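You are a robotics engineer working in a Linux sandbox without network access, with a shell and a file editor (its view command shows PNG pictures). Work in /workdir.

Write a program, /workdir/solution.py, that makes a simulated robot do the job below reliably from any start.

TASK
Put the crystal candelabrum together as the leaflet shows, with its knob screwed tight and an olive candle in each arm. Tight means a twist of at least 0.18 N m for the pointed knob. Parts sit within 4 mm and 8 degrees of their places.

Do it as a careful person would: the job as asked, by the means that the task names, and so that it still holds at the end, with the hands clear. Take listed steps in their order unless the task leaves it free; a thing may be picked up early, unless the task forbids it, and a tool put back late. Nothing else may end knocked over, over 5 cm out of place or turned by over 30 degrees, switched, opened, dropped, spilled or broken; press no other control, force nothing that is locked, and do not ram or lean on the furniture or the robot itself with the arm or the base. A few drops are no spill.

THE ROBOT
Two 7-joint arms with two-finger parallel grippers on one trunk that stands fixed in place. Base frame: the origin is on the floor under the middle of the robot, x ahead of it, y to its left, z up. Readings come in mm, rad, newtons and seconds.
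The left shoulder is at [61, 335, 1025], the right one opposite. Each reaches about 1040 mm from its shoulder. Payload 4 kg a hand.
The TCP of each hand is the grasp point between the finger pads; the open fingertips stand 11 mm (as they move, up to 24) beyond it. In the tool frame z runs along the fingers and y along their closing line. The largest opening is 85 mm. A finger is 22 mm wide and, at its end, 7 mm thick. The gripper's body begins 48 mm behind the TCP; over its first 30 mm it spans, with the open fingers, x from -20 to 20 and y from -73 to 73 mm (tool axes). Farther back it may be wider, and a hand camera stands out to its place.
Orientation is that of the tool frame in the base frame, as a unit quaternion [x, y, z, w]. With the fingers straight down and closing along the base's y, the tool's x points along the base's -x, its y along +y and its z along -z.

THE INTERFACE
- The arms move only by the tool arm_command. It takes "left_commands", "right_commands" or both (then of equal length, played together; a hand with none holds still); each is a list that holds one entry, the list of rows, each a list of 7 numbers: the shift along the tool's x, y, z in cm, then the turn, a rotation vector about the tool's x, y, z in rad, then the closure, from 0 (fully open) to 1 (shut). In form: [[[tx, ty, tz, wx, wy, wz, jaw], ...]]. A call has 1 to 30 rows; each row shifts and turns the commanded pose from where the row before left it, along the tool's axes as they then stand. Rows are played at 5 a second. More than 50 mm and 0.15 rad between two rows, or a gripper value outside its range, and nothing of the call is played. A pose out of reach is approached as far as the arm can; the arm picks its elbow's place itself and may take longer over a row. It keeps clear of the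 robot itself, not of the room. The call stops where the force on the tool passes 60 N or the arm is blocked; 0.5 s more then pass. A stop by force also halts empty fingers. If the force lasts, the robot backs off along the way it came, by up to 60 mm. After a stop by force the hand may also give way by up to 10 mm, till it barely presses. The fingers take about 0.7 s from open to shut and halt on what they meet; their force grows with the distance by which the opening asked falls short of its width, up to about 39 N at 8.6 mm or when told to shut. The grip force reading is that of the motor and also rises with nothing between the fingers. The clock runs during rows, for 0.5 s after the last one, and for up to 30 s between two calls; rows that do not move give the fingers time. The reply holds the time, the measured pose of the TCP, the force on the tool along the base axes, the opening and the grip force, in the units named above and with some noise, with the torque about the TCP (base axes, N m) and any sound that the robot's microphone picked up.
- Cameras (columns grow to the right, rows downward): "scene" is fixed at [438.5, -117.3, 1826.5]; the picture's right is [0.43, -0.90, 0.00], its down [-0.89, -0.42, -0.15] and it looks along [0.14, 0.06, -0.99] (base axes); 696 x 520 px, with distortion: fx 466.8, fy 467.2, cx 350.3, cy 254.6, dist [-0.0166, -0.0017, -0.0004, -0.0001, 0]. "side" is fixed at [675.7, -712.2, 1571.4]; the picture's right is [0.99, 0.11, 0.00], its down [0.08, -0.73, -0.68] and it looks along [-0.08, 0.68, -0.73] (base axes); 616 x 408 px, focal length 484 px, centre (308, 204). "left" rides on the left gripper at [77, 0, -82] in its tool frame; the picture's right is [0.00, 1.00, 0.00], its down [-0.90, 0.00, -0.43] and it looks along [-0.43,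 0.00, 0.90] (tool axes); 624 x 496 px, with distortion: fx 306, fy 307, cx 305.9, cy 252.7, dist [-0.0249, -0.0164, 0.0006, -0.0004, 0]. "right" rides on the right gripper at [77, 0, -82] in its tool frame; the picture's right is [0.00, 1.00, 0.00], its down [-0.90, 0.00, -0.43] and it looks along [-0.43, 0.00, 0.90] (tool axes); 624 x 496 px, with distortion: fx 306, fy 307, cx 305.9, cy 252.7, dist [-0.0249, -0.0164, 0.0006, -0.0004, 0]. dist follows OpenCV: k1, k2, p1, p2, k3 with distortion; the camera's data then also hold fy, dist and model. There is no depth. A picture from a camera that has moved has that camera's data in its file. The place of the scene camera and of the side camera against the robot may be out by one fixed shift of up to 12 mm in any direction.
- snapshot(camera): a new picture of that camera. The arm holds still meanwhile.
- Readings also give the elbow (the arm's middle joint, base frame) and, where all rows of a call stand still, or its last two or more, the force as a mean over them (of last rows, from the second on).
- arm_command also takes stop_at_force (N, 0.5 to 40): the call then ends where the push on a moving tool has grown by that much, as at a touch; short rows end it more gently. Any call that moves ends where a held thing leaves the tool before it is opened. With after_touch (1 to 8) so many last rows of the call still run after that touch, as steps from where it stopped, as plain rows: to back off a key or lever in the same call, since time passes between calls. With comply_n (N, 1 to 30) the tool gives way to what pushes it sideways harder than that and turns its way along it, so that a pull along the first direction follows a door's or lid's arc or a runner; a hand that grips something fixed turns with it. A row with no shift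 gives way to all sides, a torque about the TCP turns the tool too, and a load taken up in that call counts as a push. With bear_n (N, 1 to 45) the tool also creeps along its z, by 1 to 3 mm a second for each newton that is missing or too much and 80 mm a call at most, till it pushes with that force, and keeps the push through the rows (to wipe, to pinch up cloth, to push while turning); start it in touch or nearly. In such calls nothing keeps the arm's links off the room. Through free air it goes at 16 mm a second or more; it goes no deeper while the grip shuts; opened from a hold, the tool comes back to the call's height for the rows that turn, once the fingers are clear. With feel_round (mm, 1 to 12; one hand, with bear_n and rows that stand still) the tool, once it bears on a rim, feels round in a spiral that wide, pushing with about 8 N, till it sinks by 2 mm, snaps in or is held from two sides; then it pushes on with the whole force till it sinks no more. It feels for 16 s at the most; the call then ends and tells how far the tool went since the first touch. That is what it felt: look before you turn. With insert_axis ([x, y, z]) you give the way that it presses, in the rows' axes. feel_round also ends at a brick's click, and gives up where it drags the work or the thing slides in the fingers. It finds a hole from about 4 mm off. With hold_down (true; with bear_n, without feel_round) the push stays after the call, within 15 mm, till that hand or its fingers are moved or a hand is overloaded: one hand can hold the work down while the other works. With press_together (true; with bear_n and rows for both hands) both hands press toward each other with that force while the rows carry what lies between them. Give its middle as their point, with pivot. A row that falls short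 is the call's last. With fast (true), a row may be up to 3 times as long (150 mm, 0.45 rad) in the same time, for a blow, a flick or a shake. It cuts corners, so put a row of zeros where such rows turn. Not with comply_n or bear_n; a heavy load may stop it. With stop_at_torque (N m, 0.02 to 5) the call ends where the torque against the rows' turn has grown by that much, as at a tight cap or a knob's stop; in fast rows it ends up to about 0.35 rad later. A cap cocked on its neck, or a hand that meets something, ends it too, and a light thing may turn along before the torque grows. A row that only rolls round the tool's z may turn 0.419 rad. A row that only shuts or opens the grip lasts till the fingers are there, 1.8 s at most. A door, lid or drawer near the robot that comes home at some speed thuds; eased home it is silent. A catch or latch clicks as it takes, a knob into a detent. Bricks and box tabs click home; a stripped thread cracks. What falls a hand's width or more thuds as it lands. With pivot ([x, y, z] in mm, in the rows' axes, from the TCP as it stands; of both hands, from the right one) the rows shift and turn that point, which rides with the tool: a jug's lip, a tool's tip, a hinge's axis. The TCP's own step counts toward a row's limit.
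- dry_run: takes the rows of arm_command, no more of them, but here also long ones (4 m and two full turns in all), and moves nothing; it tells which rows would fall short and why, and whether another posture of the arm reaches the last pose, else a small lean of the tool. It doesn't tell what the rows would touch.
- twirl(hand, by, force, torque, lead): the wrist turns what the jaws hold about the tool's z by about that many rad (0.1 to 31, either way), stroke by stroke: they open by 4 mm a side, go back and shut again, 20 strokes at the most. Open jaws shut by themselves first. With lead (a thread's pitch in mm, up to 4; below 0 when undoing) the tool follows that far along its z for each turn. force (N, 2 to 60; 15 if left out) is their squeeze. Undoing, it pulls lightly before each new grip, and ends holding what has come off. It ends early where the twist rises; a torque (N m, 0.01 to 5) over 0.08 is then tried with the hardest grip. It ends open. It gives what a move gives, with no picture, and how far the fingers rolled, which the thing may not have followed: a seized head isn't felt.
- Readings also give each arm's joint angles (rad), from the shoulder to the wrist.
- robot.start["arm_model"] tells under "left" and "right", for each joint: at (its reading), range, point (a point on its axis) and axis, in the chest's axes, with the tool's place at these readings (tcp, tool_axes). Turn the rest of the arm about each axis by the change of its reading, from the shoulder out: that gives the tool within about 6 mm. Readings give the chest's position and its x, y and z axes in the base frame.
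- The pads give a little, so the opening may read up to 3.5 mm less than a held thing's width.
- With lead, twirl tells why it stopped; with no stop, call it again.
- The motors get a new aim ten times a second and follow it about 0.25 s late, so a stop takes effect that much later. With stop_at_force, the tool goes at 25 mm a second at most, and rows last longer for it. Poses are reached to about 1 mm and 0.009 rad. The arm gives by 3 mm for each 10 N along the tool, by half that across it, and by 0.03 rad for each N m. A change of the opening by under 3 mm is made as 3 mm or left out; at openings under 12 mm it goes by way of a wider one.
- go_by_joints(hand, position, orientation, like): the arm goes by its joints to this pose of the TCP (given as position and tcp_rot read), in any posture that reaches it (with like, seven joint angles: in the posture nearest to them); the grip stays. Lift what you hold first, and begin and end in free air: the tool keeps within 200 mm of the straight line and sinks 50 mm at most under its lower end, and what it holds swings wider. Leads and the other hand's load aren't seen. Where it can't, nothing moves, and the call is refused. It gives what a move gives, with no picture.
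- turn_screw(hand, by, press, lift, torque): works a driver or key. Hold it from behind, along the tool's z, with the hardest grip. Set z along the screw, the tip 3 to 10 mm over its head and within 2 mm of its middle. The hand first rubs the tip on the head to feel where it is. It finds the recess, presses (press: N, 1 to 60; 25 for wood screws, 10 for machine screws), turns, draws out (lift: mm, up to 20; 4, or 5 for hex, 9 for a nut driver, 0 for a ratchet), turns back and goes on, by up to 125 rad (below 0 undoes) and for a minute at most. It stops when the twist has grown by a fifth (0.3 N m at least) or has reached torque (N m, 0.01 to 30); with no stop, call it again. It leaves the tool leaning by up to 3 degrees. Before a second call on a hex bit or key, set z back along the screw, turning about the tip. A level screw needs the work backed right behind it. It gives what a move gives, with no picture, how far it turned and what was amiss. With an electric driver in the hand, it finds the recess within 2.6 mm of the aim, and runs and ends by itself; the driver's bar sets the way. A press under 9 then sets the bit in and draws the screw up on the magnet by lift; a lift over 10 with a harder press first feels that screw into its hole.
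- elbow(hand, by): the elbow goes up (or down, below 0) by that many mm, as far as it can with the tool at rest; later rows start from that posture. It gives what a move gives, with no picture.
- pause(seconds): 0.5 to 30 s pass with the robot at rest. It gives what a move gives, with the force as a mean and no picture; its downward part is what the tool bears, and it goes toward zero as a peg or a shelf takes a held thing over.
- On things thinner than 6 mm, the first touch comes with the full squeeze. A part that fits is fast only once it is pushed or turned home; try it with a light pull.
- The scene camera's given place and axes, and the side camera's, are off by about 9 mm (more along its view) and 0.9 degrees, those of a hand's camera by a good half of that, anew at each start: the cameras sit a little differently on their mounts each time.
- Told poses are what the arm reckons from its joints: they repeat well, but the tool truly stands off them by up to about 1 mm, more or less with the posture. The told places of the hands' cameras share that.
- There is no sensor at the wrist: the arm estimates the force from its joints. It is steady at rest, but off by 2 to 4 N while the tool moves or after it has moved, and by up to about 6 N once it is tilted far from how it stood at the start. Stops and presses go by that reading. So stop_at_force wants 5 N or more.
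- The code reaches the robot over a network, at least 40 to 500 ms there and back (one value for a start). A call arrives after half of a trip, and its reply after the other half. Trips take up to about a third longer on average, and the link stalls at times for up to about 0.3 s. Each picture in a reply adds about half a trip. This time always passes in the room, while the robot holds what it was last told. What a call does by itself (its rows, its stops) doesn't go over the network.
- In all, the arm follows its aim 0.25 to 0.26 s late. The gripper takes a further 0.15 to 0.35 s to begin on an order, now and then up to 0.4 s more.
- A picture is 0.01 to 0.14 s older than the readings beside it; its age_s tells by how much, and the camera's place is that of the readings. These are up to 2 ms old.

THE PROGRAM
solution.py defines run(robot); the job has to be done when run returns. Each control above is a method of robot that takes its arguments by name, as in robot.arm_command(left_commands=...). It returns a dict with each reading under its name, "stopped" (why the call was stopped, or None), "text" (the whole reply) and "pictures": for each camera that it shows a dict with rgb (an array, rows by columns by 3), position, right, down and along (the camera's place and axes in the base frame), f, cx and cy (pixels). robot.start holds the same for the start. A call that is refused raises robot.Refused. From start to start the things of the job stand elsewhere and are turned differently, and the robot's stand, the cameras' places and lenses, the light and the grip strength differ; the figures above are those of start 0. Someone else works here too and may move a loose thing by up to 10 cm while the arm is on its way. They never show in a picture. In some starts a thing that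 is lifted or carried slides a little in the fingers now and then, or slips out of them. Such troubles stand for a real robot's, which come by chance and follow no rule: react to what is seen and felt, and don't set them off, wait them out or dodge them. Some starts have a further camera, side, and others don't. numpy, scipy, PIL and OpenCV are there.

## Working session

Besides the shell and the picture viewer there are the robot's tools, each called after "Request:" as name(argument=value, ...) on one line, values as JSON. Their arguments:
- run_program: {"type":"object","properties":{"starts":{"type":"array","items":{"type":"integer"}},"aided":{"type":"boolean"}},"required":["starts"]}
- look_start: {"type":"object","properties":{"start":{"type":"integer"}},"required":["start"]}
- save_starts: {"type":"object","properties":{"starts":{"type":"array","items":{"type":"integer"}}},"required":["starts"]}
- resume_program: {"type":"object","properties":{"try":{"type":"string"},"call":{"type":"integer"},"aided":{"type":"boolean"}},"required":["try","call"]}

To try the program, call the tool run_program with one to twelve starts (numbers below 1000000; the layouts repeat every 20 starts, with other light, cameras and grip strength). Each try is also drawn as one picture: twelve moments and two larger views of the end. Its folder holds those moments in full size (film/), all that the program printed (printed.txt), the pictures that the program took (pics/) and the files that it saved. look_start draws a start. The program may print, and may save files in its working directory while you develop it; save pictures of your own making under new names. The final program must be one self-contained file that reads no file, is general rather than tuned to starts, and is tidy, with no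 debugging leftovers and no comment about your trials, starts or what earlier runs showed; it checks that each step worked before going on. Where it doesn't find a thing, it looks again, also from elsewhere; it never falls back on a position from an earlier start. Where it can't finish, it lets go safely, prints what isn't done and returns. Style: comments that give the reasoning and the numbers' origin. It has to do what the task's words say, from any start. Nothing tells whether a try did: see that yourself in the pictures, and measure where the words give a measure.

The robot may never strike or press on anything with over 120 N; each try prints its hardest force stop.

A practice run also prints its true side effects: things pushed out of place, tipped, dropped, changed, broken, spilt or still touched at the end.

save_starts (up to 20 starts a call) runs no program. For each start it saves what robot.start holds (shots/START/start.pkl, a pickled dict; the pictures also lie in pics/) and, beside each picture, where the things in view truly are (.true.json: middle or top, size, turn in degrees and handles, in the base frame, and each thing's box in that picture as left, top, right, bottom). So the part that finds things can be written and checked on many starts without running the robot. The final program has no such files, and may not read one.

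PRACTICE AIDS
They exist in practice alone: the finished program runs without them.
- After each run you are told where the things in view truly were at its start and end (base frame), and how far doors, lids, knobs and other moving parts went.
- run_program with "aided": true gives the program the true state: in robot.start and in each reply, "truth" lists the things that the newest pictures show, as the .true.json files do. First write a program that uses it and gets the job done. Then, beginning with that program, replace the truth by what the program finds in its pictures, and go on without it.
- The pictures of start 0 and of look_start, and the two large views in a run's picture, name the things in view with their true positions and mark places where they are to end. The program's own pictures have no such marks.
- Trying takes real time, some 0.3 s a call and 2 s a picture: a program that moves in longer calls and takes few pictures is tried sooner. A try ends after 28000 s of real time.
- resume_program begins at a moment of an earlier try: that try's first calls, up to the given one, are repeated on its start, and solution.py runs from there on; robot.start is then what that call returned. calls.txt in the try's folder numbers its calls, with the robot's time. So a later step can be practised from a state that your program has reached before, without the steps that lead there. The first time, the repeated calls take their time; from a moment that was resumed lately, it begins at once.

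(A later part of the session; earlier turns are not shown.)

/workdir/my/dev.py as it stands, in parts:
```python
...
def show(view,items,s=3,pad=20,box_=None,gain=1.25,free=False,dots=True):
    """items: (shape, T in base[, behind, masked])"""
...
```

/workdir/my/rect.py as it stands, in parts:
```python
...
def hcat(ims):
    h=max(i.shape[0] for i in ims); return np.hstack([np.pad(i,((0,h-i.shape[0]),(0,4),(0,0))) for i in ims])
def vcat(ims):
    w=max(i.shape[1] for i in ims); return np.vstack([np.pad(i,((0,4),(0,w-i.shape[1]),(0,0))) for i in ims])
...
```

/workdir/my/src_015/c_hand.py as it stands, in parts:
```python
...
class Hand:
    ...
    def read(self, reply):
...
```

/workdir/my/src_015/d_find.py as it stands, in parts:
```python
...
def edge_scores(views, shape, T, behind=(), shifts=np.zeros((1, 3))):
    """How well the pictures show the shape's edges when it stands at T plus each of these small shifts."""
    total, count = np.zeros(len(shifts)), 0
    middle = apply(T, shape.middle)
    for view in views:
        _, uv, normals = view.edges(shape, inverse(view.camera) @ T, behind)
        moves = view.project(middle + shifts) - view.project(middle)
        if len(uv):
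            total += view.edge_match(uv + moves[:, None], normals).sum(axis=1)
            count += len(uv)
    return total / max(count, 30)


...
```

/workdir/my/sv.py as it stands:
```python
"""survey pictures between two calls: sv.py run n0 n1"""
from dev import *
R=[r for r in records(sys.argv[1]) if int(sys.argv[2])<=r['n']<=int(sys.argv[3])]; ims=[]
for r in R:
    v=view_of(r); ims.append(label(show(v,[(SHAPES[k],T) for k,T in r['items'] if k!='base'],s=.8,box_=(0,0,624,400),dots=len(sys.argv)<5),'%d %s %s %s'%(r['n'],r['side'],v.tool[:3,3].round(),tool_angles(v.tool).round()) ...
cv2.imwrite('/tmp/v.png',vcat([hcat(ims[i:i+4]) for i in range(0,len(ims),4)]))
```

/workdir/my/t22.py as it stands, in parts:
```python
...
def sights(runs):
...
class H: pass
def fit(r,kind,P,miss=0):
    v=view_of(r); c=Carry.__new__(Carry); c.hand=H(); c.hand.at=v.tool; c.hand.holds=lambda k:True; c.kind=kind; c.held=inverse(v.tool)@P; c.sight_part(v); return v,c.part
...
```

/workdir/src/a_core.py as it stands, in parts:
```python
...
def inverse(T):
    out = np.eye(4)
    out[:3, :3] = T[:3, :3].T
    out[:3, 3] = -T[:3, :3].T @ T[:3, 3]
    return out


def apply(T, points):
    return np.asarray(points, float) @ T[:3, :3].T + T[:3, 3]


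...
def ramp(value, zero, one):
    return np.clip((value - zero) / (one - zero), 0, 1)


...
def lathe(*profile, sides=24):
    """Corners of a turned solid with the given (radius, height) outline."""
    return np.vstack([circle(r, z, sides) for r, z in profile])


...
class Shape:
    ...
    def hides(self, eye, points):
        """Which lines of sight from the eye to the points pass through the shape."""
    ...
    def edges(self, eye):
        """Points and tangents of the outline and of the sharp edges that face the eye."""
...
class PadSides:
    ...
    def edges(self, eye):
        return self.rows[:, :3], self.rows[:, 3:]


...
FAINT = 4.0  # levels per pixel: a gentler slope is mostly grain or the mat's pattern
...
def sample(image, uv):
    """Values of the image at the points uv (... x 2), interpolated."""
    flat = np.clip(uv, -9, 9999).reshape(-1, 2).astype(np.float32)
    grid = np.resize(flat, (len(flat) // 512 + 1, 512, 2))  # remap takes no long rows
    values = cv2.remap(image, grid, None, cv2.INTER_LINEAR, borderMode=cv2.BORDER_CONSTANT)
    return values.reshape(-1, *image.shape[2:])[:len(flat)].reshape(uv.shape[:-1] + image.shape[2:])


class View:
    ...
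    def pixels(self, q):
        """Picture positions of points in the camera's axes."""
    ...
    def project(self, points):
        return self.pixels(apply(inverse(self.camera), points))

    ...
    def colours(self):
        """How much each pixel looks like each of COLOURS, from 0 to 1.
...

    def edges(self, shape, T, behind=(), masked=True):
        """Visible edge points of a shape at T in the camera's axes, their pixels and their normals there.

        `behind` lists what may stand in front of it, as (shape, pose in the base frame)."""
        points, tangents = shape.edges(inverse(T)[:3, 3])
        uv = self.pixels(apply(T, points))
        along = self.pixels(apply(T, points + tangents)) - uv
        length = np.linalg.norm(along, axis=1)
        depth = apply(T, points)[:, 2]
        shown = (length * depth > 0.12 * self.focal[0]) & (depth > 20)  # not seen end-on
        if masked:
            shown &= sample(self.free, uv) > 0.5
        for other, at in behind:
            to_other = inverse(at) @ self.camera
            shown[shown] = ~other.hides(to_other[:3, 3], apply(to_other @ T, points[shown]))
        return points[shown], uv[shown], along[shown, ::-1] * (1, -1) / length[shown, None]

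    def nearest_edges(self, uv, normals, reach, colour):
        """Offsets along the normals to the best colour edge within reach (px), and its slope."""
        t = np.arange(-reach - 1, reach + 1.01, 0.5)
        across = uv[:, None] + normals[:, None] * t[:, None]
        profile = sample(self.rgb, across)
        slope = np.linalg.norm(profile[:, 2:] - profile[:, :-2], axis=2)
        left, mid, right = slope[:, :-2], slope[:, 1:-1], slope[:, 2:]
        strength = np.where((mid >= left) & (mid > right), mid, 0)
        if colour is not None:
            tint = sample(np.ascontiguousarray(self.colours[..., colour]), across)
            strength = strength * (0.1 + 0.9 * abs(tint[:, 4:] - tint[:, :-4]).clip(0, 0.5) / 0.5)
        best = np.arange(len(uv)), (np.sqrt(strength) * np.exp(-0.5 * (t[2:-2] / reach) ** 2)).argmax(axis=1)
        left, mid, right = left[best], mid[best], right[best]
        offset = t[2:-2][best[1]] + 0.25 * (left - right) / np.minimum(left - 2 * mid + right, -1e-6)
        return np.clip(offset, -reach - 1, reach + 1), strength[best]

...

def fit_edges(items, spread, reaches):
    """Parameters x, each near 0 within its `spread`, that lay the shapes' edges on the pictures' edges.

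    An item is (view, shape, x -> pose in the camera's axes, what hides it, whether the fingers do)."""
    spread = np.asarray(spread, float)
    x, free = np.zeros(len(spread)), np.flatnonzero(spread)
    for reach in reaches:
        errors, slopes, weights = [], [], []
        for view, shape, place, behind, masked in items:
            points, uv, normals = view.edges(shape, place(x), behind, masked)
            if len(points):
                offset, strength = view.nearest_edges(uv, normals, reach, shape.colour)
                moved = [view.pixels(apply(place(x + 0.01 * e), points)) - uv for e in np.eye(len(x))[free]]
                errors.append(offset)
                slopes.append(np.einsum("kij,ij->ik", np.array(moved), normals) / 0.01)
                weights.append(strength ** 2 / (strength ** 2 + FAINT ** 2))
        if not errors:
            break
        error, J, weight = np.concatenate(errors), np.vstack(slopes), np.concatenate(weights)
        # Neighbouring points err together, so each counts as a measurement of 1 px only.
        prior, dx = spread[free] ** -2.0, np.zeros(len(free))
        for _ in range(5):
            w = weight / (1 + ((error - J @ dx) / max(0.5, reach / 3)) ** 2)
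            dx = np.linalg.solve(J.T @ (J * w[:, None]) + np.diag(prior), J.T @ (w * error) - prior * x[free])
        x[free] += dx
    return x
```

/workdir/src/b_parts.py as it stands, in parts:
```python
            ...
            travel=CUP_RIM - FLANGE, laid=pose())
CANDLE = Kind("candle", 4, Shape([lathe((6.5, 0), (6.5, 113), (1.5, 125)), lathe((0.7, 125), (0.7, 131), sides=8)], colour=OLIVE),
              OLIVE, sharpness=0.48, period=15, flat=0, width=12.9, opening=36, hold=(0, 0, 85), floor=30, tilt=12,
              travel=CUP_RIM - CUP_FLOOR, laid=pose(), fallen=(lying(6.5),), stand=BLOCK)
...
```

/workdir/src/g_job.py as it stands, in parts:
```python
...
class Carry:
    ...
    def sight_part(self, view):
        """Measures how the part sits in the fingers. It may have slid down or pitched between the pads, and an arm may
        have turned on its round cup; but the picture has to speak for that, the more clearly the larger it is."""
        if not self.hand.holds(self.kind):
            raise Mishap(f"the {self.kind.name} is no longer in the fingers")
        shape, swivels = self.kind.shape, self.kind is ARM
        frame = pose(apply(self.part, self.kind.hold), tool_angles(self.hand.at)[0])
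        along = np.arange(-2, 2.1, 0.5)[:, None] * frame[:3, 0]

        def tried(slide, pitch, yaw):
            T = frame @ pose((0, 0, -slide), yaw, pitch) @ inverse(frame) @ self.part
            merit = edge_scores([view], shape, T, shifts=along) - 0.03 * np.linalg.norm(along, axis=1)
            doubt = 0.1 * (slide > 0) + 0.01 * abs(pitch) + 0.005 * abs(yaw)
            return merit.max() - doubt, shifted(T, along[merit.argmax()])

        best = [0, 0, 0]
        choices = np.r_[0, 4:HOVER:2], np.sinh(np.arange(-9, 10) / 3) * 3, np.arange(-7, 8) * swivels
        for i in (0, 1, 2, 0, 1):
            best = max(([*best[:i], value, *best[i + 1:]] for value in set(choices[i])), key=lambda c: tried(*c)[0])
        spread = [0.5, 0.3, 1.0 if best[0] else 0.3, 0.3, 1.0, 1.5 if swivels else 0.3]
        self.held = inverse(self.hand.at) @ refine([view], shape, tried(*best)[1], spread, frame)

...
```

View /tmp/v.png

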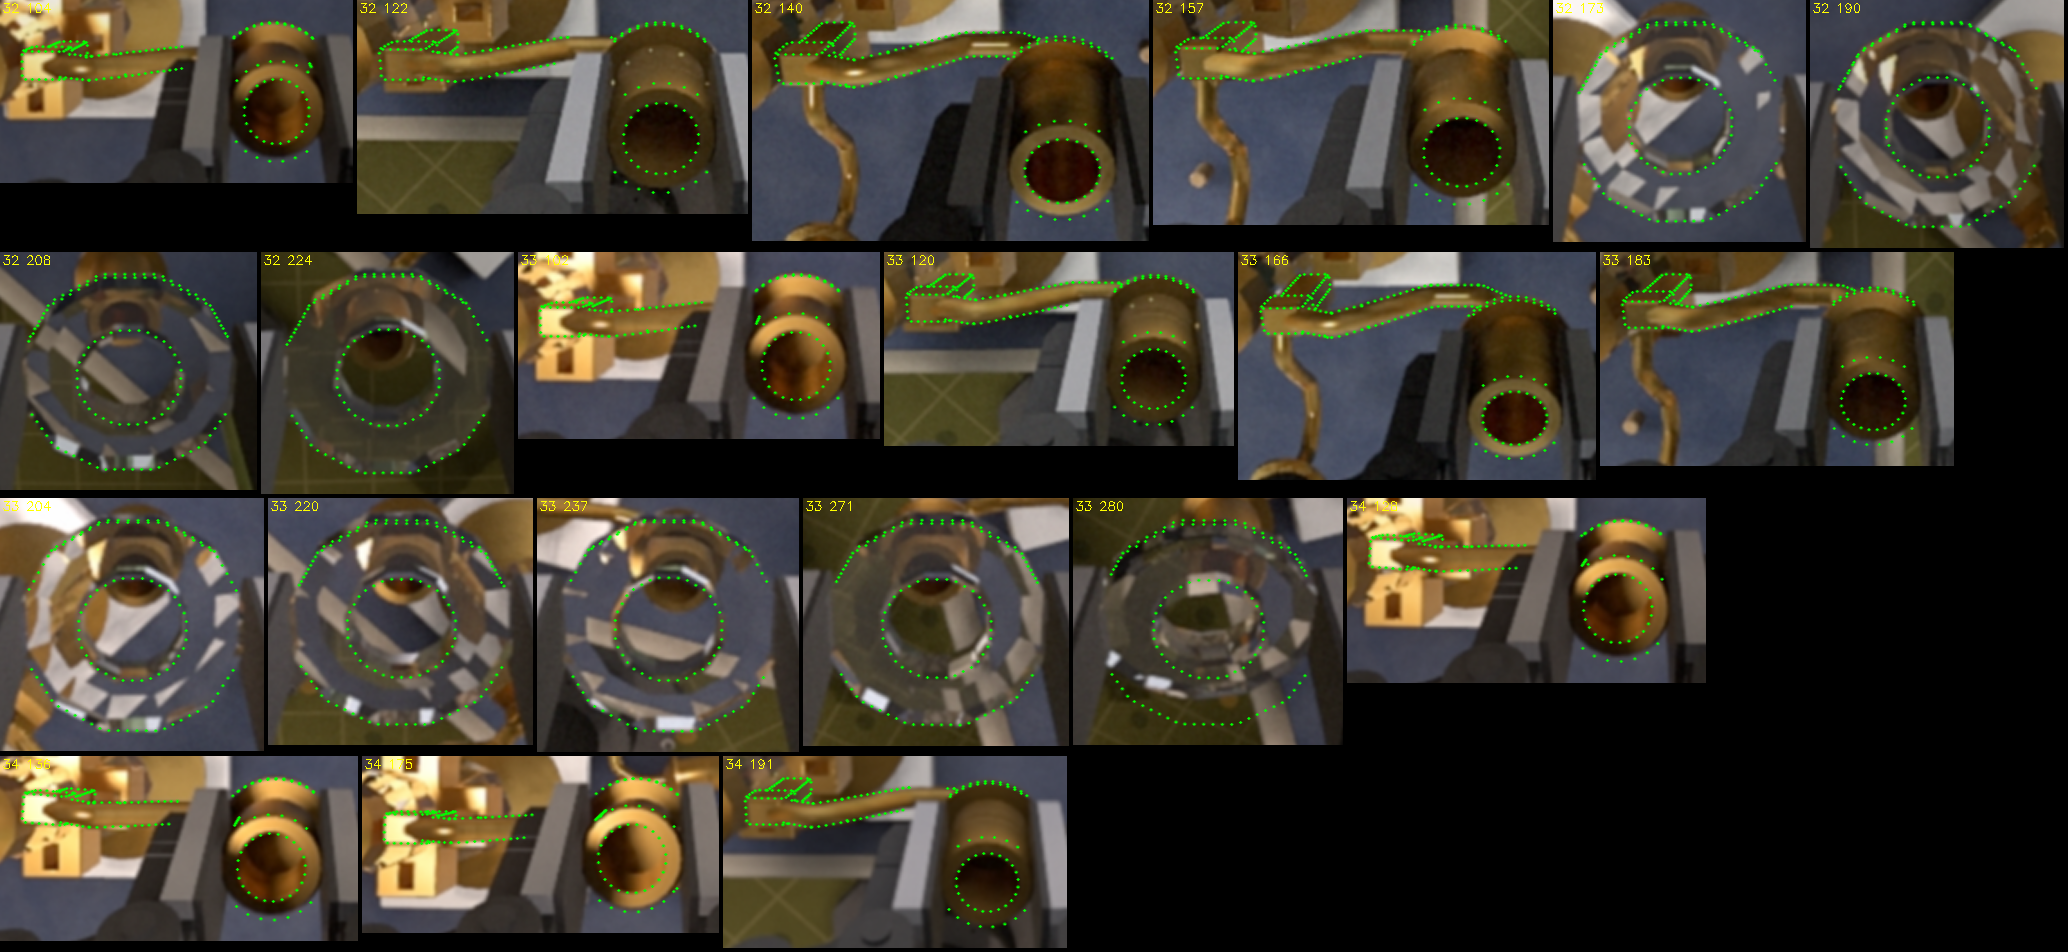

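```bash
cd /workdir; python3 - <<'EOF'
p='/workdir/src/a_core.py'; s=open(p).read()
old=s[s.index('    def nearest_edges'):s.index('def fit_edges')]
new='''    def bounds(self, colour, uv, normals):
        """1 where this colour ends across the edges, down to 0.1 where it doesn't. No colour ends anywhere."""
        if colour is None:
            return 1.0
        tint = np.ascontiguousarray(self.colours[..., colour])
        return 0.1 + 0.9 * ramp(abs(sample(tint, uv + 1.5 * normals) - sample(tint, uv - 1.5 * normals)), 0, 0.4)

    def nearest_edges(self, uv, normals, reach, colour):
        """Offsets along the normals to the best colour edge within reach (px), and its slope."""
        t = np.arange(-reach - 1, reach + 1.01, 0.5)
        across = uv[:, None] + normals[:, None] * t[:, None]
        profile = sample(self.rgb, across)
        slope = np.linalg.norm(profile[:, 2:] - profile[:, :-2], axis=2)
        left, mid, right = slope[:, :-2], slope[:, 1:-1], slope[:, 2:]
        strength = mid * ((mid >= left) & (mid > right)) * self.bounds(colour, across[:, 2:-2], normals[:, None])
        best = np.arange(len(uv)), (np.sqrt(strength) * np.exp(-0.5 * (t[2:-2] / reach) ** 2)).argmax(axis=1)
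        left, mid, right = left[best], mid[best], right[best]
        offset = t[2:-2][best[1]] + 0.25 * (left - right) / np.minimum(left - 2 * mid + right, -1e-6)
        return np.clip(offset, -reach - 1, reach + 1), strength[best]

    def edge_match(self, uv, normals, colour):
        """From -1 to 1: how much more the picture changes across the edges than along them."""
        J = sample(self.tensor, uv)
        nx, ny = normals[..., 0], normals[..., 1]
        across = J[..., 0] * nx * nx + 2 * J[..., 1] * nx * ny + J[..., 2] * ny * ny
        total = J[..., 0] + J[..., 2]
        return (2 * across - total) / (total + FAINT ** 2) * self.bounds(colour, uv, normals)


'''
s=s.replace(old,new); open(p,'w').write(s)
p='/workdir/src/d_find.py'; s=open(p).read()
s=s.replace("view.edge_match(uv + moves[:, None], normals)","view.edge_match(uv + moves[:, None], normals, shape.colour)"); open(p,'w').write(s)
p='/workdir/src/g_job.py'; s=open(p).read()
s=s.replace("0.01 * abs(pitch)","0.03 * abs(pitch)").replace("np.sinh(np.arange(-9, 10) / 3) * 3","np.arange(-4, 5)"); open(p,'w').write(s)
EOF
python3 my/t22.py 015_start32 015_start33 015_start34 ring candle knob; sed -i 's/^def fit(r,kind,P,miss=0)/def fit(r,kind,P)/' my/t22.py; cat my/t8.py | head -40; timeout 500 python3 my/t13.py
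```

```text
32 82 knob   old [ 0.5 -0.   1.3 -0.1 -0.2  0. ] new [ 1.6  0.1 -0.  -0.   0.3  0. ] s 0.37 0.64 0.65 0.0s
32 173 ring   old [-0.6  0.1  0.9 -0.1 -0.6  0. ] new [-0.1  0.1 -0.1 -0.   0.1  0. ] s 0.62 0.61 0.63 0.0s
32 190 ring   old [-0.4  0.1 -4.1  0.1 -0.9  0. ] new [ 0.3 -0.1 -0.1  0.   0.5  0. ] s 0.51 0.53 0.46 0.0s
32 208 ring   old [ 0.5  0.1  2.7 -0.1  1.   0. ] new [ 2.2  0.3  0.1 -0.1 -0.2  0. ] s 0.22 0.44 0.45 0.0s
32 224 ring   old [-0.9  0.1  1.2  0.1 -0.5 -0.1] new [-0.4  0.1 -0.   0.1 -0.  -0.1] s 0.55 0.57 0.56 0.0s
32 241 candle   old [ 0.7  0.2  0.7 -0.  -0.2  0. ] new [ 3.5  0.1  0.  -0.1 -1.2  0. ] s 0.17 0.23 0.46 0.1s
32 248 candle * old [ 0.6  0.3  0.1  0.2 -0.3  0. ] new [ 2.6 -0.2  0.1 -0.1 -1.2 -0. ] s 0.21 0.20 0.46 0.1s
32 267 candle   old [-0.3  0.3  2.2  0.2  0.3 -0. ] new [ 0.1  0.3  0.1  0.1  0.8 -0. ] s 0.37 0.49 0.50 0.1s
32 285 candle   old [ 1.5  0.3  1.1  0.1 -0.8  0. ] new [ 2.4  0.4 -0.   0.2 -0.7 -0. ] s 0.46 0.51 0.56 0.1s
32 303 candle   old [ 0.1  0.   1.1 -0.  -0.1 -0. ] new [ 0.1  0.   0.2 -0.1  0.3 -0. ] s 0.51 0.54 0.55 0.1s
33 82 knob   old [ 0.1 -0.1  1.4  0.1  0.1  0. ] new [ 1.4 -0.1  0.   0.   0.8 -0. ] s 0.34 0.49 0.54 0.0s
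33 204 ring   old [-0.   0.3 -0.4  0.1  0.1  0. ] new [ 0.6  0.1  0.1 -0.1 -0.6 -0. ] s 0.54 0.50 0.58 0.0s
33 220 ring   old [-0.7  0.   1.5 -0.  -0.6  0.1] new [ 0.2 -0.   0.1  0.1 -0.4  0. ] s 0.45 0.50 0.47 0.0s
33 237 ring   old [-0.6 -0.   2.3  0.1 -0.9  0. ] new [ 0.4  0.   0.3 -0.  -1.1  0.1] s 0.54 0.62 0.57 0.0s
33 271 ring   old [-0.6 -0.1  1.7  0.  -0.5 -0.1] new [ 0.4  0.   0.1 -0.  -0.4 -0. ] s 0.53 0.55 0.59 0.0s
33 280 ring * old [ 0.3  0.3 -1.2 -0.2  0.6  0.1] new [ 0.8  0.1  0.  -0.   0.4  0. ] s 0.20 0.20 0.22 0.0s
33 301 candle   old [ 1.6  0.2  4.6  0.1 -0.7  0. ] new [ 5.4  0.2  0.1 -0.1 -2.6  0. ] s 0.13 0.32 0.31 0.1s
34 105 knob   old [ 0.5 -0.1  0.7  0.  -0.1  0. ] new [ 1.2 -0.1  0.   0.  -0.1 -0. ] s 0.34 0.53 0.52 0.0s
from t6 import *
def tube(path,r):
    ball=np.vstack([circle(r*np.cos(a),r*np.sin(a),10) for a in np.radians([-60,-20,20,60])]+[[0,0,r],[0,0,-r]])
    return [np.vstack([ball+(a[0],0,a[1]),ball+(b[0],0,b[1])]) for a,b in zip(path,path[1:])]
def mk():
    S={}
    S['large']=Shape([lathe((13,0),(22,12),(24,26),(22,40),(13,52),sides=8)])
    S['small']=Shape([lathe((9,0),(15,8),(16.5,18),(15,28),(9,36),sides=8)])
    S['knob']=Shape([lathe((13.5,0),(13.5,15),(0.5,36),sides=12)])
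    S['ring']=Shape([lathe((24,0),(24,10),sides=12)],[circle(12,10,12)])
    S['candle']=Shape([lathe((6.5,0),(6.5,108),(1.5,119)),lathe((0.8,119),(0.8,125),sides=8)])
    S['arm']=Shape([lathe((10.75,44),(10.75,71))+(66,0,0),lathe((15,42),(15,44))+(66,0,0),box((-4.5,4.5),(-2.5,2.5),(0,19.5)),box((-5,5),(-3,3),(19.5,27.5))]+tube([(0,24.5),(14,29.2),(22,25.5),(40,11.4),(53,12),(64,21.5),(66,39)],3),[circle(7,71)+(66,0,0)])
    return S
def V0(n,side):
    m,B=pickle.load(open('my/c0.pkl','rb'))[side]; H=FakeHand(side); H.mount=m; H.calibrated=True
    return View(H,load(f'runs/004_start0/pics/{n:03d}_{side}.png'),85.3)
def rectify(v,o,eu,ev,u0,u1,v0,v1,s,gain=1.4,step=5):
    U,W=np.meshgrid(u0+np.arange(int((u1-u0)*s))/s, v1-np.arange(int((v1-v0)*s))/s)
    P=np.array(o,float)+U[...,None]*np.array(eu,float)+W[...,None]*np.array(ev,float)
    im=sample(v.rgb,v.project(P))[...,::-1]; im=(255*(np.clip(im,0,255)/255.)**(1/gain)).astype(np.uint8).copy(); g=im.copy()
    for u in range(int(np.ceil(u0/step)*step),int(u1)+1,step): cv2.line(g,(int((u-u0)*s),0),(int((u-u0)*s),9999),(0,255,0))
    for w in range(int(np.ceil(v0/step)*step),int(v1)+1,step): cv2.line(g,(0,int((v1-w)*s)),(9999,int((v1-w)*s)),(0,255,0))
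    im=cv2.addWeighted(im,.85,g,.15,0)
    for u in range(int(np.ceil(u0/10)*10),int(u1)+1,10): cv2.putText(im,str(u),(int((u-u0)*s)-8,12),0,0.4,(0,255,255))
    for w in range(int(np.ceil(v0/10)*10),int(v1)+1,10): cv2.putText(im,str(w),(0,int((v1-w)*s)+4),0,0.4,(0,255,255))
    return im
from rect import hcat,vcat
if __name__=='__main__':
    S=mk(); L=lambda n:V0(n,'left'); R=lambda n:V0(n,'right'); d=np.array([-.7,.4,0]); e=np.array([-.1,1.,.5])
    arm=pose(d+(565,305,748.5),-90,2.7)
    ims=[show(L(18),[(S['large'],pose(d+(670,125,745)))],4,gain=1.6),show(L(20),[(S['large'],pose(d+(670,125,745)))],4,gain=1.6),show(L(34),[(S['large'],pose(d+(670,125,745)))],5,gain=1.6),show(L(34),[(S['small'],pose(d+(660,-135,745)))],6,gain=1.6),
      show(R(42),[(S['knob'],pose(e+(575,-135,745)))],6,gain=1.6),show(R(49),[(S['ring'],pose(e+(792,-220,745)))],3.5,gain=1.8),show(R(49),[(S['ring'],pose(e+(792,-315,745)))],3.5,gain=1.8),show(R(42),[(S['ring'],pose(e+(710,-220,745)))],5,gain=1.6),
      show(L(26),[(S['arm'],arm)],3.5),show(L(24),[(S['arm'],arm)],3.5),show(R(39),[(S['candle'],pose(e+(560,-310,745)))],4.5,gain=1.6),show(R(45),[(S['candle'],pose(e+(625,-310,745)))],3.5,gain=1.6)]
    cv2.imwrite('my/a.png',vcat([hcat(ims[i:i+4]) for i in (0,4,8)]))
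3.3 [ 526.24 -366.11] [866.24 343.89] 16 8 arm 0.92; arm 0.90; candle 0.89; arm 0.83; arm 0.82; candle 0.78; candle 0.72; candle 0.71; ring 1.39; hub 1.23; ring 1.23; knob 1.13; large bead 0.95; ring 0.94; small bead 0.92; ring 0.77
7.3 [ 526.24 -366.11] [866.24 343.89] 16 8 arm 0.92; arm 0.90; candle 0.89; arm 0.83; arm 0.82; candle 0.78; candle 0.72; candle 0.71; ring 1.39; hub 1.23; ring 1.23; knob 1.13; large bead 0.95; ring 0.94; small bead 0.92; ring 0.77
3.4 [ 524.84 -365.42] [864.84 344.58] 16 8 arm 0.89; arm 0.88; arm 0.85; candle 0.83; candle 0.82; arm 0.79; candle 0.77; ring 1.20; hub 1.17; knob 1.05; ring 1.00; small bead 0.97; large bead 0.85; ring 0.79; candle 0.67; ring 0.63
7.6 [ 524.84 -365.42] [864.84 344.58] 16 8 arm 0.89; arm 0.88; arm 0.85; candle 0.83; candle 0.82; arm 0.79; candle 0.77; ring 1.20; hub 1.17; knob 1.05; ring 1.00; small bead 0.97; large bead 0.85; ring 0.79; candle 0.67; ring 0.63
3.3 [ 524.4  -365.87] [864.4  344.13] 16 8 candle 1.01; arm 0.93; arm 0.92; candle 0.90; candle 0.85; arm 0.84; arm 0.83; candle 0.81; ring 1.93; ring 1.89; ring 1.47; hub 1.37; knob 1.26; ring 1.20; small bead 0.93; large bead 0.87
7.1 [ 524.4  -365.87] [864.4  344.13] 16 8 candle 1.01; arm 0.93; arm 0.92; candle 0.90; candle 0.85; arm 0.84; arm 0.83; candle 0.81; ring 1.93; ring 1.89; ring 1.47; hub 1.37; knob 1.26; ring 1.20; small bead 0.93; large bead 0.87
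3.3 [ 525.32 -364.23] [865.32 345.77] 16 8 candle 0.98; candle 0.95; arm 0.88; arm 0.85; arm 0.84; candle 0.84; candle 0.79; hub 1.34; knob 1.30; ring 1.27; ring 1.17; small bead 1.00; ring 0.97; large bead 0.92; ring 0.80; arm 0.68
7.3 [ 525.32 -364.23] [865.32 345.77] 16 8 candle 0.98; candle 0.95; arm 0.88; arm 0.85; arm 0.84; candle 0.84; candle 0.79; hub 1.34; knob 1.30; ring 1.27; ring 1.17; small bead 1.00; ring 0.97; large bead 0.92; ring 0.80; arm 0.68
```

```bash
cd /workdir; cat > my/t23.py <<'EOF'
from t22 import *
ims=[]
for run,r,kind,P,T,first in sights(['015_start32','015_start33']):
    if kind is CANDLE and r['n'] in (301,241,285):
        v,Q=fit(r,kind,P); c=v.project(Q[:3,3]); b=(*(c-(30,25)),*(c+(30,45)))
        col=[show(v,[],s=6,box_=b),show(v,[(kind.shape,Q),(kind.shape,P)],s=6,box_=b)]
        v.rgb=np.dstack([v.colours[...,OLIVE]*255]*3); col.append(show(v,[(kind.shape,Q),(kind.shape,P)],s=6,box_=b,gain=1))
        ims.append(hcat(col))
cv2.imwrite('/tmp/v.png',vcat(ims))
EOF
python3 my/t23.py
```

```text
(no output)
```

View /tmp/v.png

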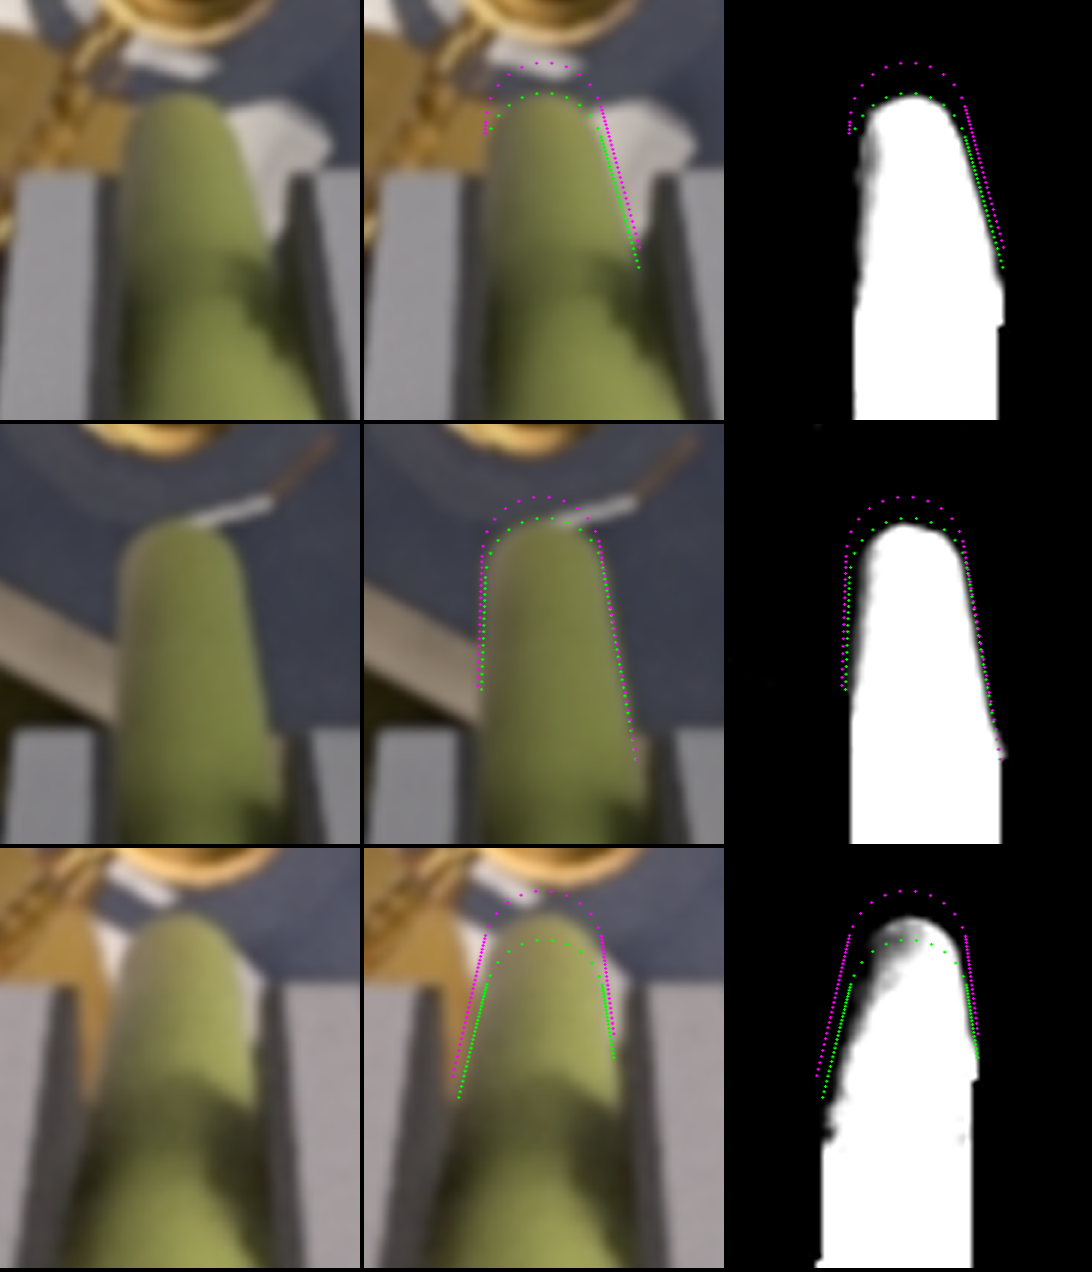

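```bash
cd /workdir; python3 - <<'EOF'
p='/workdir/src/a_core.py'; s=open(p).read()
old=s[s.index('    def edges(self, shape, T, behind=(), masked=True)'):s.index('    def bounds')]
new='''    def edges(self, shape, T, behind=(), masked=True):
        """Visible edge points of a shape at T in the camera's axes, with their pixels, normals and weights.

        `behind` lists what may stand in front of it, as (shape, pose in the base frame)."""
        points, tangents = shape.edges(inverse(T)[:3, 3])
        uv = self.pixels(apply(T, points))
        along = self.pixels(apply(T, points + tangents)) - uv
        length = np.linalg.norm(along, axis=1)
        depth = apply(T, points)[:, 2]
        weight = ramp(length * depth / self.focal[0], 0.1, 0.6)  # points crowd on an edge that is seen end-on
        shown = (weight > 0) & (depth > 20)
        if masked:
            shown &= sample(self.free, uv) > 0.5
        for other, at in behind:
            to_other = inverse(at) @ self.camera
            shown[shown] = ~other.hides(to_other[:3, 3], apply(to_other @ T, points[shown]))
        return points[shown], uv[shown], along[shown, ::-1] * (1, -1) / length[shown, None], weight[shown]

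'''
s=s.replace(old,new)
s=s.replace("points, uv, normals = view.edges(shape, place(x), behind, masked)","points, uv, normals, weight = view.edges(shape, place(x), behind, masked)")
s=s.replace("weights.append(strength ** 2 /","weights.append(weight * strength ** 2 /")
s=s.replace("uv + 1.5 * normals) - sample(tint, uv - 1.5 * normals)), 0, 0.4)","uv + 2.5 * normals) - sample(tint, uv - 2.5 * normals)), 0, 0.3)")
open(p,'w').write(s)
p='/workdir/src/d_find.py'; s=open(p).read()
s=s.replace("_, uv, normals = view.edges(","_, uv, normals, weight = view.edges(")
s=s.replace("""view.edge_match(uv + moves[:, None], normals, shape.colour).sum(axis=1)
            count += len(uv)""","""view.edge_match(uv + moves[:, None], normals, shape.colour) @ weight
            count += weight.sum()""")
open(p,'w').write(s)
p='/workdir/src/b_parts.py'; s=open(p).read()
s=s.replace("lathe((6.5, 0), (6.5, 113), (1.5, 125))","lathe((6.5, 0), (6.5, 113), (1.5, 125), sides=48)")
open(p,'w').write(s)
EOF
python3 my/t22.py 015_start32 015_start33 015_start34 ring candle arm; python3 my/t23.py; timeout 500 python3 my/t13.py | awk 'NR%2==0'
```

```text
32 104 arm   old [-1.2 -0.3 -0.9 -0.3  0.6 -0.3] new [-1.5  0.  -0.1  0.   0.4 -0.6] s 0.52 0.65 0.63 0.1s
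32 122 arm   old [-0.7 -0.2  0.9 -0.3  0.1 -0.3] new [-0.6 -0.2  0.6 -0.4 -0.9 -0.9] s 0.50 0.53 0.53 0.1s
32 140 arm   old [-0.1 -0.6 -0.3 -0.6 -0.5 -0.3] new [-0.4 -0.4  0.4 -0.5 -0.9 -0.4] s 0.59 0.72 0.70 0.1s
32 157 arm   old [-0.2 -0.2 -1.3 -0.4 -0.4 -0.3] new [-0.6 -0.1  0.3 -0.4 -1.1 -0.5] s 0.43 0.61 0.61 0.1s
32 173 ring   old [-0.6  0.1  0.9 -0.1 -0.6  0. ] new [-0.1  0.1 -0.1 -0.   0.1  0. ] s 0.61 0.61 0.63 0.0s
32 190 ring   old [-0.4  0.1 -4.1  0.1 -0.9  0. ] new [ 0.3 -0.1 -0.   0.   0.6  0. ] s 0.51 0.53 0.46 0.0s
32 208 ring   old [ 0.5  0.1  2.7 -0.1  1.   0. ] new [ 2.2  0.3  0.1 -0.1 -0.2  0. ] s 0.22 0.44 0.45 0.0s
32 224 ring   old [-0.9  0.1  1.2  0.1 -0.5 -0.1] new [-0.4  0.1 -0.   0.  -0.  -0.1] s 0.55 0.57 0.56 0.0s
32 241 candle   old [ 0.7  0.2  0.7 -0.  -0.2  0. ] new [ 3.6  0.   0.  -0.2 -1.2  0. ] s 0.18 0.21 0.37 0.1s
32 248 candle * old [ 0.6  0.3  0.1  0.2 -0.3  0. ] new [ 2.7 -0.2  0.1 -0.3 -1.2 -0. ] s 0.20 0.22 0.38 0.1s
32 267 candle   old [-0.3  0.3  2.2  0.2  0.3 -0. ] new [0.2 0.3 0.1 0.1 0.8 0. ] s 0.31 0.44 0.47 0.1s
32 285 candle   old [ 1.5  0.3  1.1  0.1 -0.8  0. ] new [ 2.5  0.3 -0.   0.2 -0.8  0. ] s 0.43 0.45 0.47 0.1s
32 303 candle   old [ 0.1  0.   1.1 -0.  -0.1 -0. ] new [ 0.8  0.1  0.1 -0.  -0.   0. ] s 0.50 0.50 0.54 0.1s
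33 102 arm   old [-0.3 -0.1  0.6 -0.1  0.5 -0. ] new [-0.2 -0.2  0.3 -0.2  0.5  0.1] s 0.63 0.67 0.67 0.1s
33 120 arm   old [-0.4 -0.6  1.1 -0.3 -0.3 -0.4] new [-0.3 -0.6  0.5 -0.4 -0.5 -0.7] s 0.55 0.58 0.59 0.1s
33 166 arm   old [-0.2 -0.4  1.1 -0.3  0.1  0. ] new [ 0.  -0.4  0.5 -0.3  0.2 -0. ] s 0.68 0.72 0.72 0.1s
33 183 arm   old [-1.3 -0.2 -0.8 -0.2  0.7 -0.3] new [-1.7 -0.1  0.2 -0.1  0.3 -0.7] s 0.43 0.61 0.61 0.1s
33 204 ring   old [-0.   0.3 -0.4  0.1  0.1  0. ] new [ 0.5  0.   0.2 -0.1 -0.7 -0. ] s 0.54 0.50 0.58 0.0s
33 220 ring   old [-0.7  0.   1.5 -0.  -0.6  0.1] new [ 0.2 -0.   0.1  0.1 -0.4  0. ] s 0.45 0.50 0.47 0.0s
33 237 ring   old [-0.6 -0.   2.3  0.1 -0.9  0. ] new [ 0.4  0.   0.3 -0.  -1.1  0. ] s 0.54 0.62 0.57 0.0s
33 271 ring   old [-0.6 -0.1  1.7  0.  -0.5 -0.1] new [ 0.4  0.   0.1 -0.  -0.4 -0. ] s 0.53 0.55 0.59 0.0s
33 280 ring * old [ 0.3  0.3 -1.2 -0.2  0.6  0.1] new [ 0.8  0.1  0.  -0.   0.4  0. ] s 0.20 0.20 0.22 0.0s
33 301 candle   old [ 1.6  0.2  4.6  0.1 -0.7  0. ] new [ 2.8  0.1  0.1 -0.1 -1.5 -0. ] s 0.07 0.39 0.26 0.1s
34 128 arm   old [-0.4  0.  -0.8  0.   0.4 -0.3] new [-3.5  0.3 -0.2  0.1 -0.4 -3.6] s 0.46 0.46 0.61 0.1s
34 136 arm * old [-0.7 -0.2 -0.7 -0.2  0.5 -0.3] new [-4.3  0.1  0.3 -0.2 -0.1 -3.8] s 0.39 0.45 0.68 0.1s
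34 175 arm   old [-0.8  0.  -0.2  0.   0.9 -0.2] new [-0.9  0.1 -0.1  0.1  0.9 -0.3] s 0.55 0.65 0.65 0.1s
34 191 arm   old [-0.1 -0.5  0.9 -0.2  0.  -0.3] new [-0.2 -0.3  0.1 -0.1 -0.4 -1. ] s 0.57 0.59 0.60 0.1s
8.0 [ 526.24 -366.11] [866.24 343.89] 16 8 arm 0.95; arm 0.93; arm 0.86; arm 0.85; candle 0.82; candle 0.79; candle 0.75; ring 1.39; hub 1.26; ring 1.26; knob 1.12; large bead 1.03; small bead 0.96; ring 0.95; ring 0.77; candle 0.66
8.0 [ 524.84 -365.42] [864.84 344.58] 16 8 arm 0.91; arm 0.91; arm 0.87; candle 0.84; arm 0.83; candle 0.75; candle 0.74; hub 1.21; ring 1.21; small bead 1.05; knob 1.01; ring 1.00; large bead 0.92; ring 0.79; candle 0.67; ring 0.63
7.6 [ 524.4  -365.87] [864.4  344.13] 16 8 candle 0.95; arm 0.94; arm 0.93; arm 0.88; arm 0.85; candle 0.85; candle 0.81; candle 0.76; ring 1.93; ring 1.89; ring 1.47; hub 1.39; knob 1.23; ring 1.19; small bead 0.97; large bead 0.91
7.2 [ 525.32 -364.23] [865.32 345.77] 16 8 candle 0.95; arm 0.91; candle 0.90; arm 0.87; candle 0.87; arm 0.87; candle 0.79; arm 0.71; hub 1.40; ring 1.28; knob 1.27; ring 1.13; small bead 1.05; ring 0.97; large bead 0.96; ring 0.80
```

View /tmp/v.png

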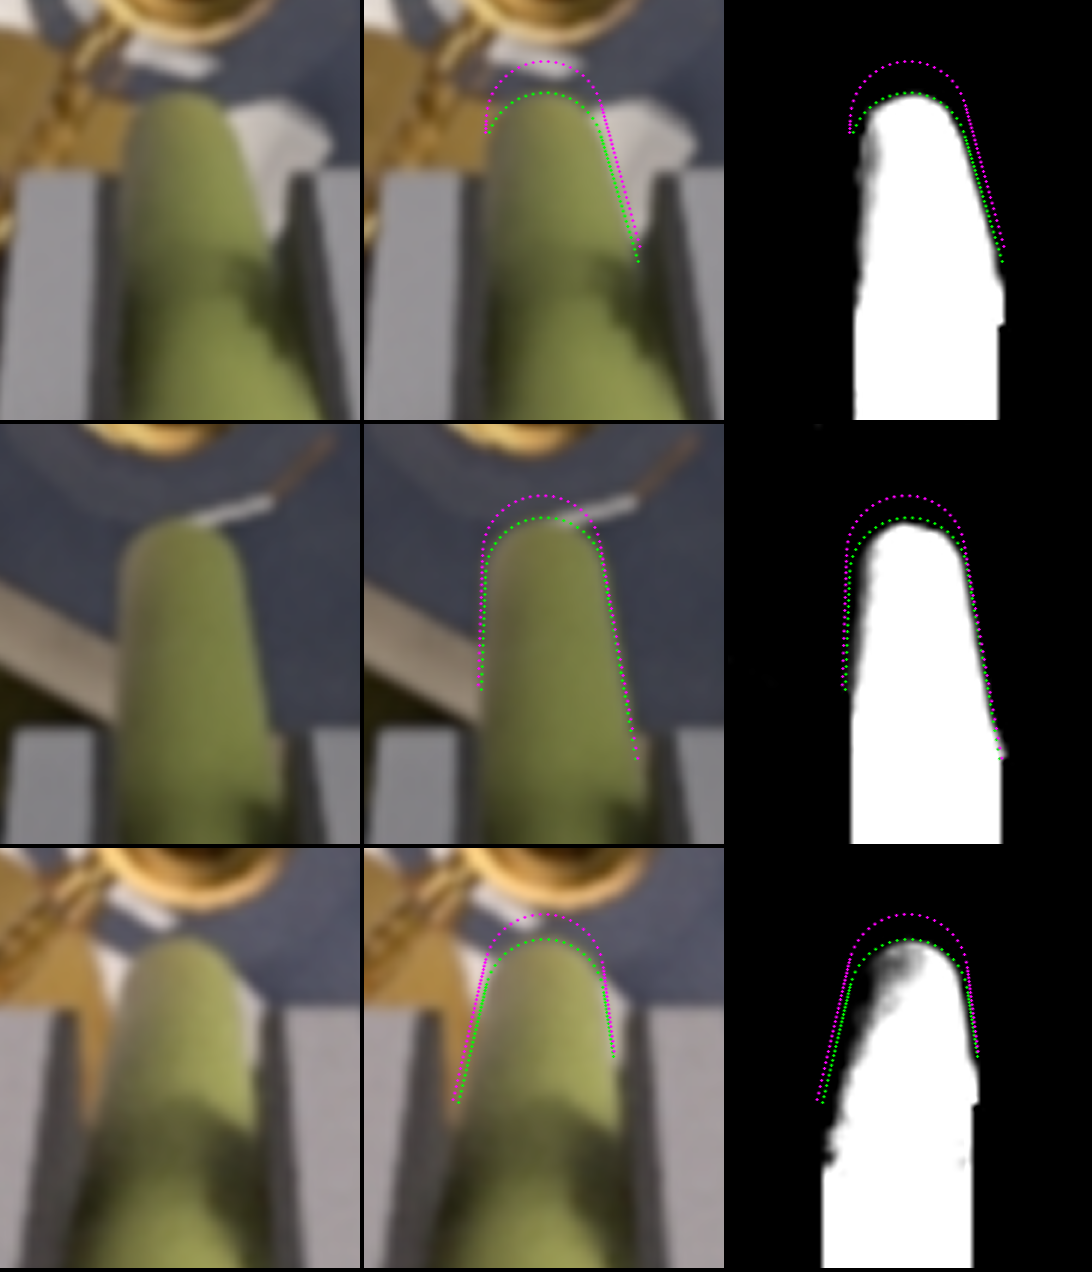

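View /workdir/start0/pics/000_side.png

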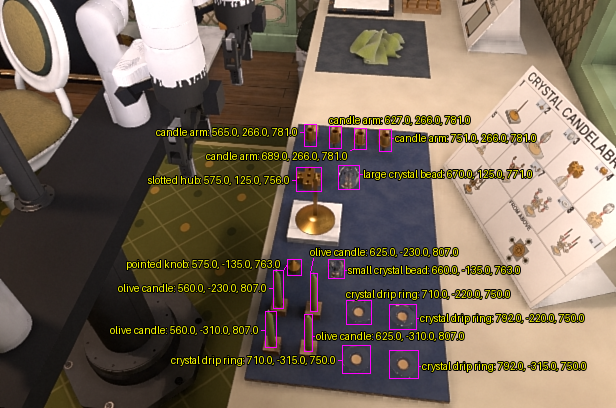

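```bash
cd /workdir; python3 my/sv.py 015_start34 146 163
```

```text
(no output)
```

View /tmp/v.png

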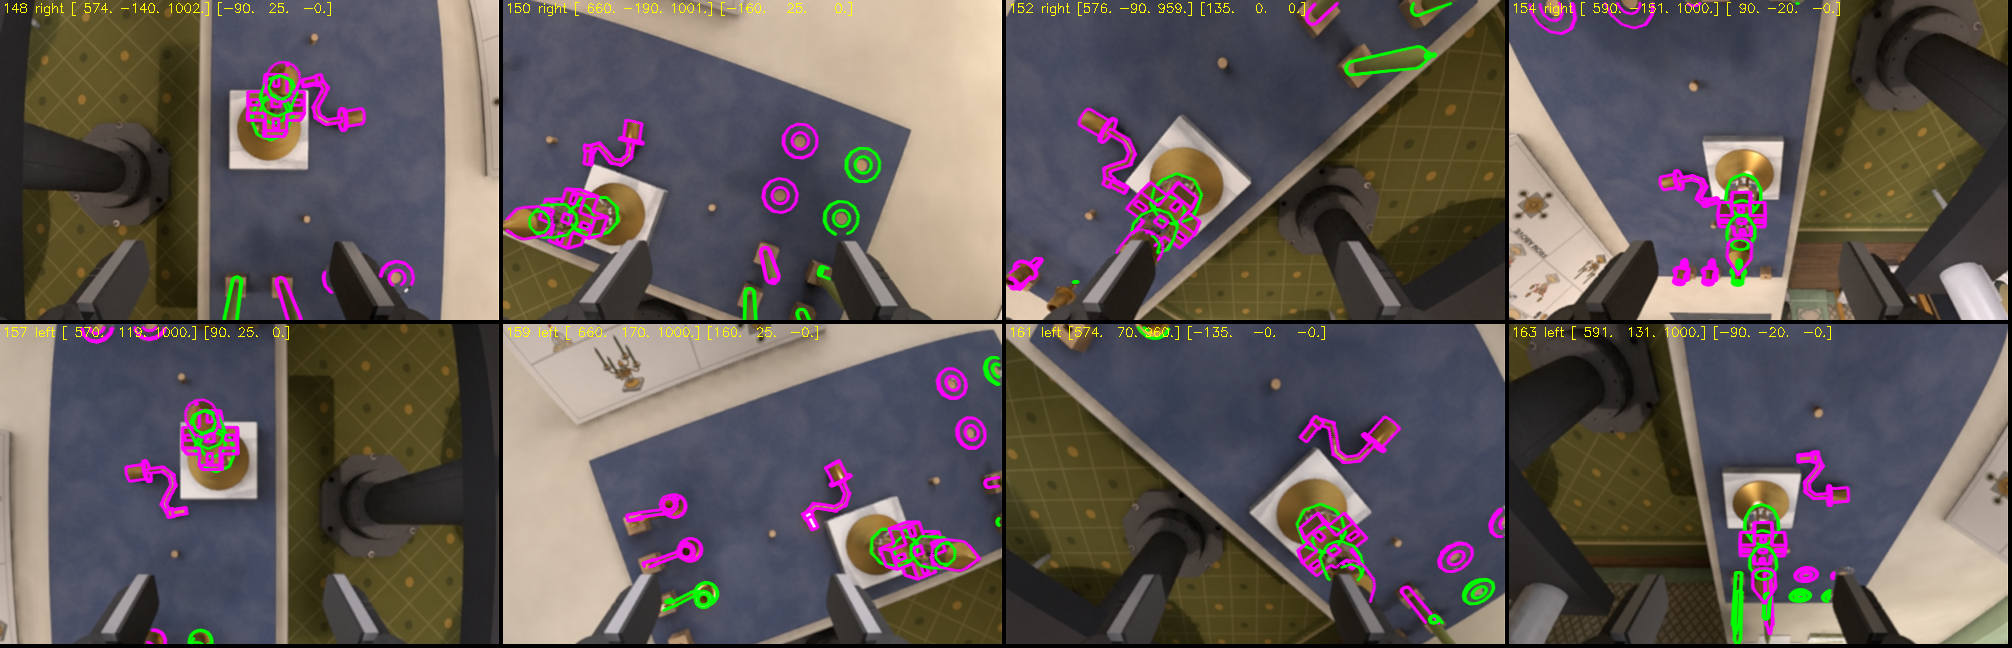

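```bash
cd /workdir; cat > my/t24.py <<'EOF'
from t22 import *
ims=[]
for run,r,kind,P,T,first in sights(['015_start32','015_start33']):
    if kind is CANDLE and first:
        v,Q=fit(r,kind,P); b=(200,170,420,496)
        ims.append(vcat([show(v,[],s=1.5,box_=b,free=True),show(v,[(kind.shape,Q,(),False)],s=1.5,box_=b)]))
cv2.imwrite('/tmp/v.png',hcat(ims))
EOF
python3 my/t24.py
```

```text
(no output)
```

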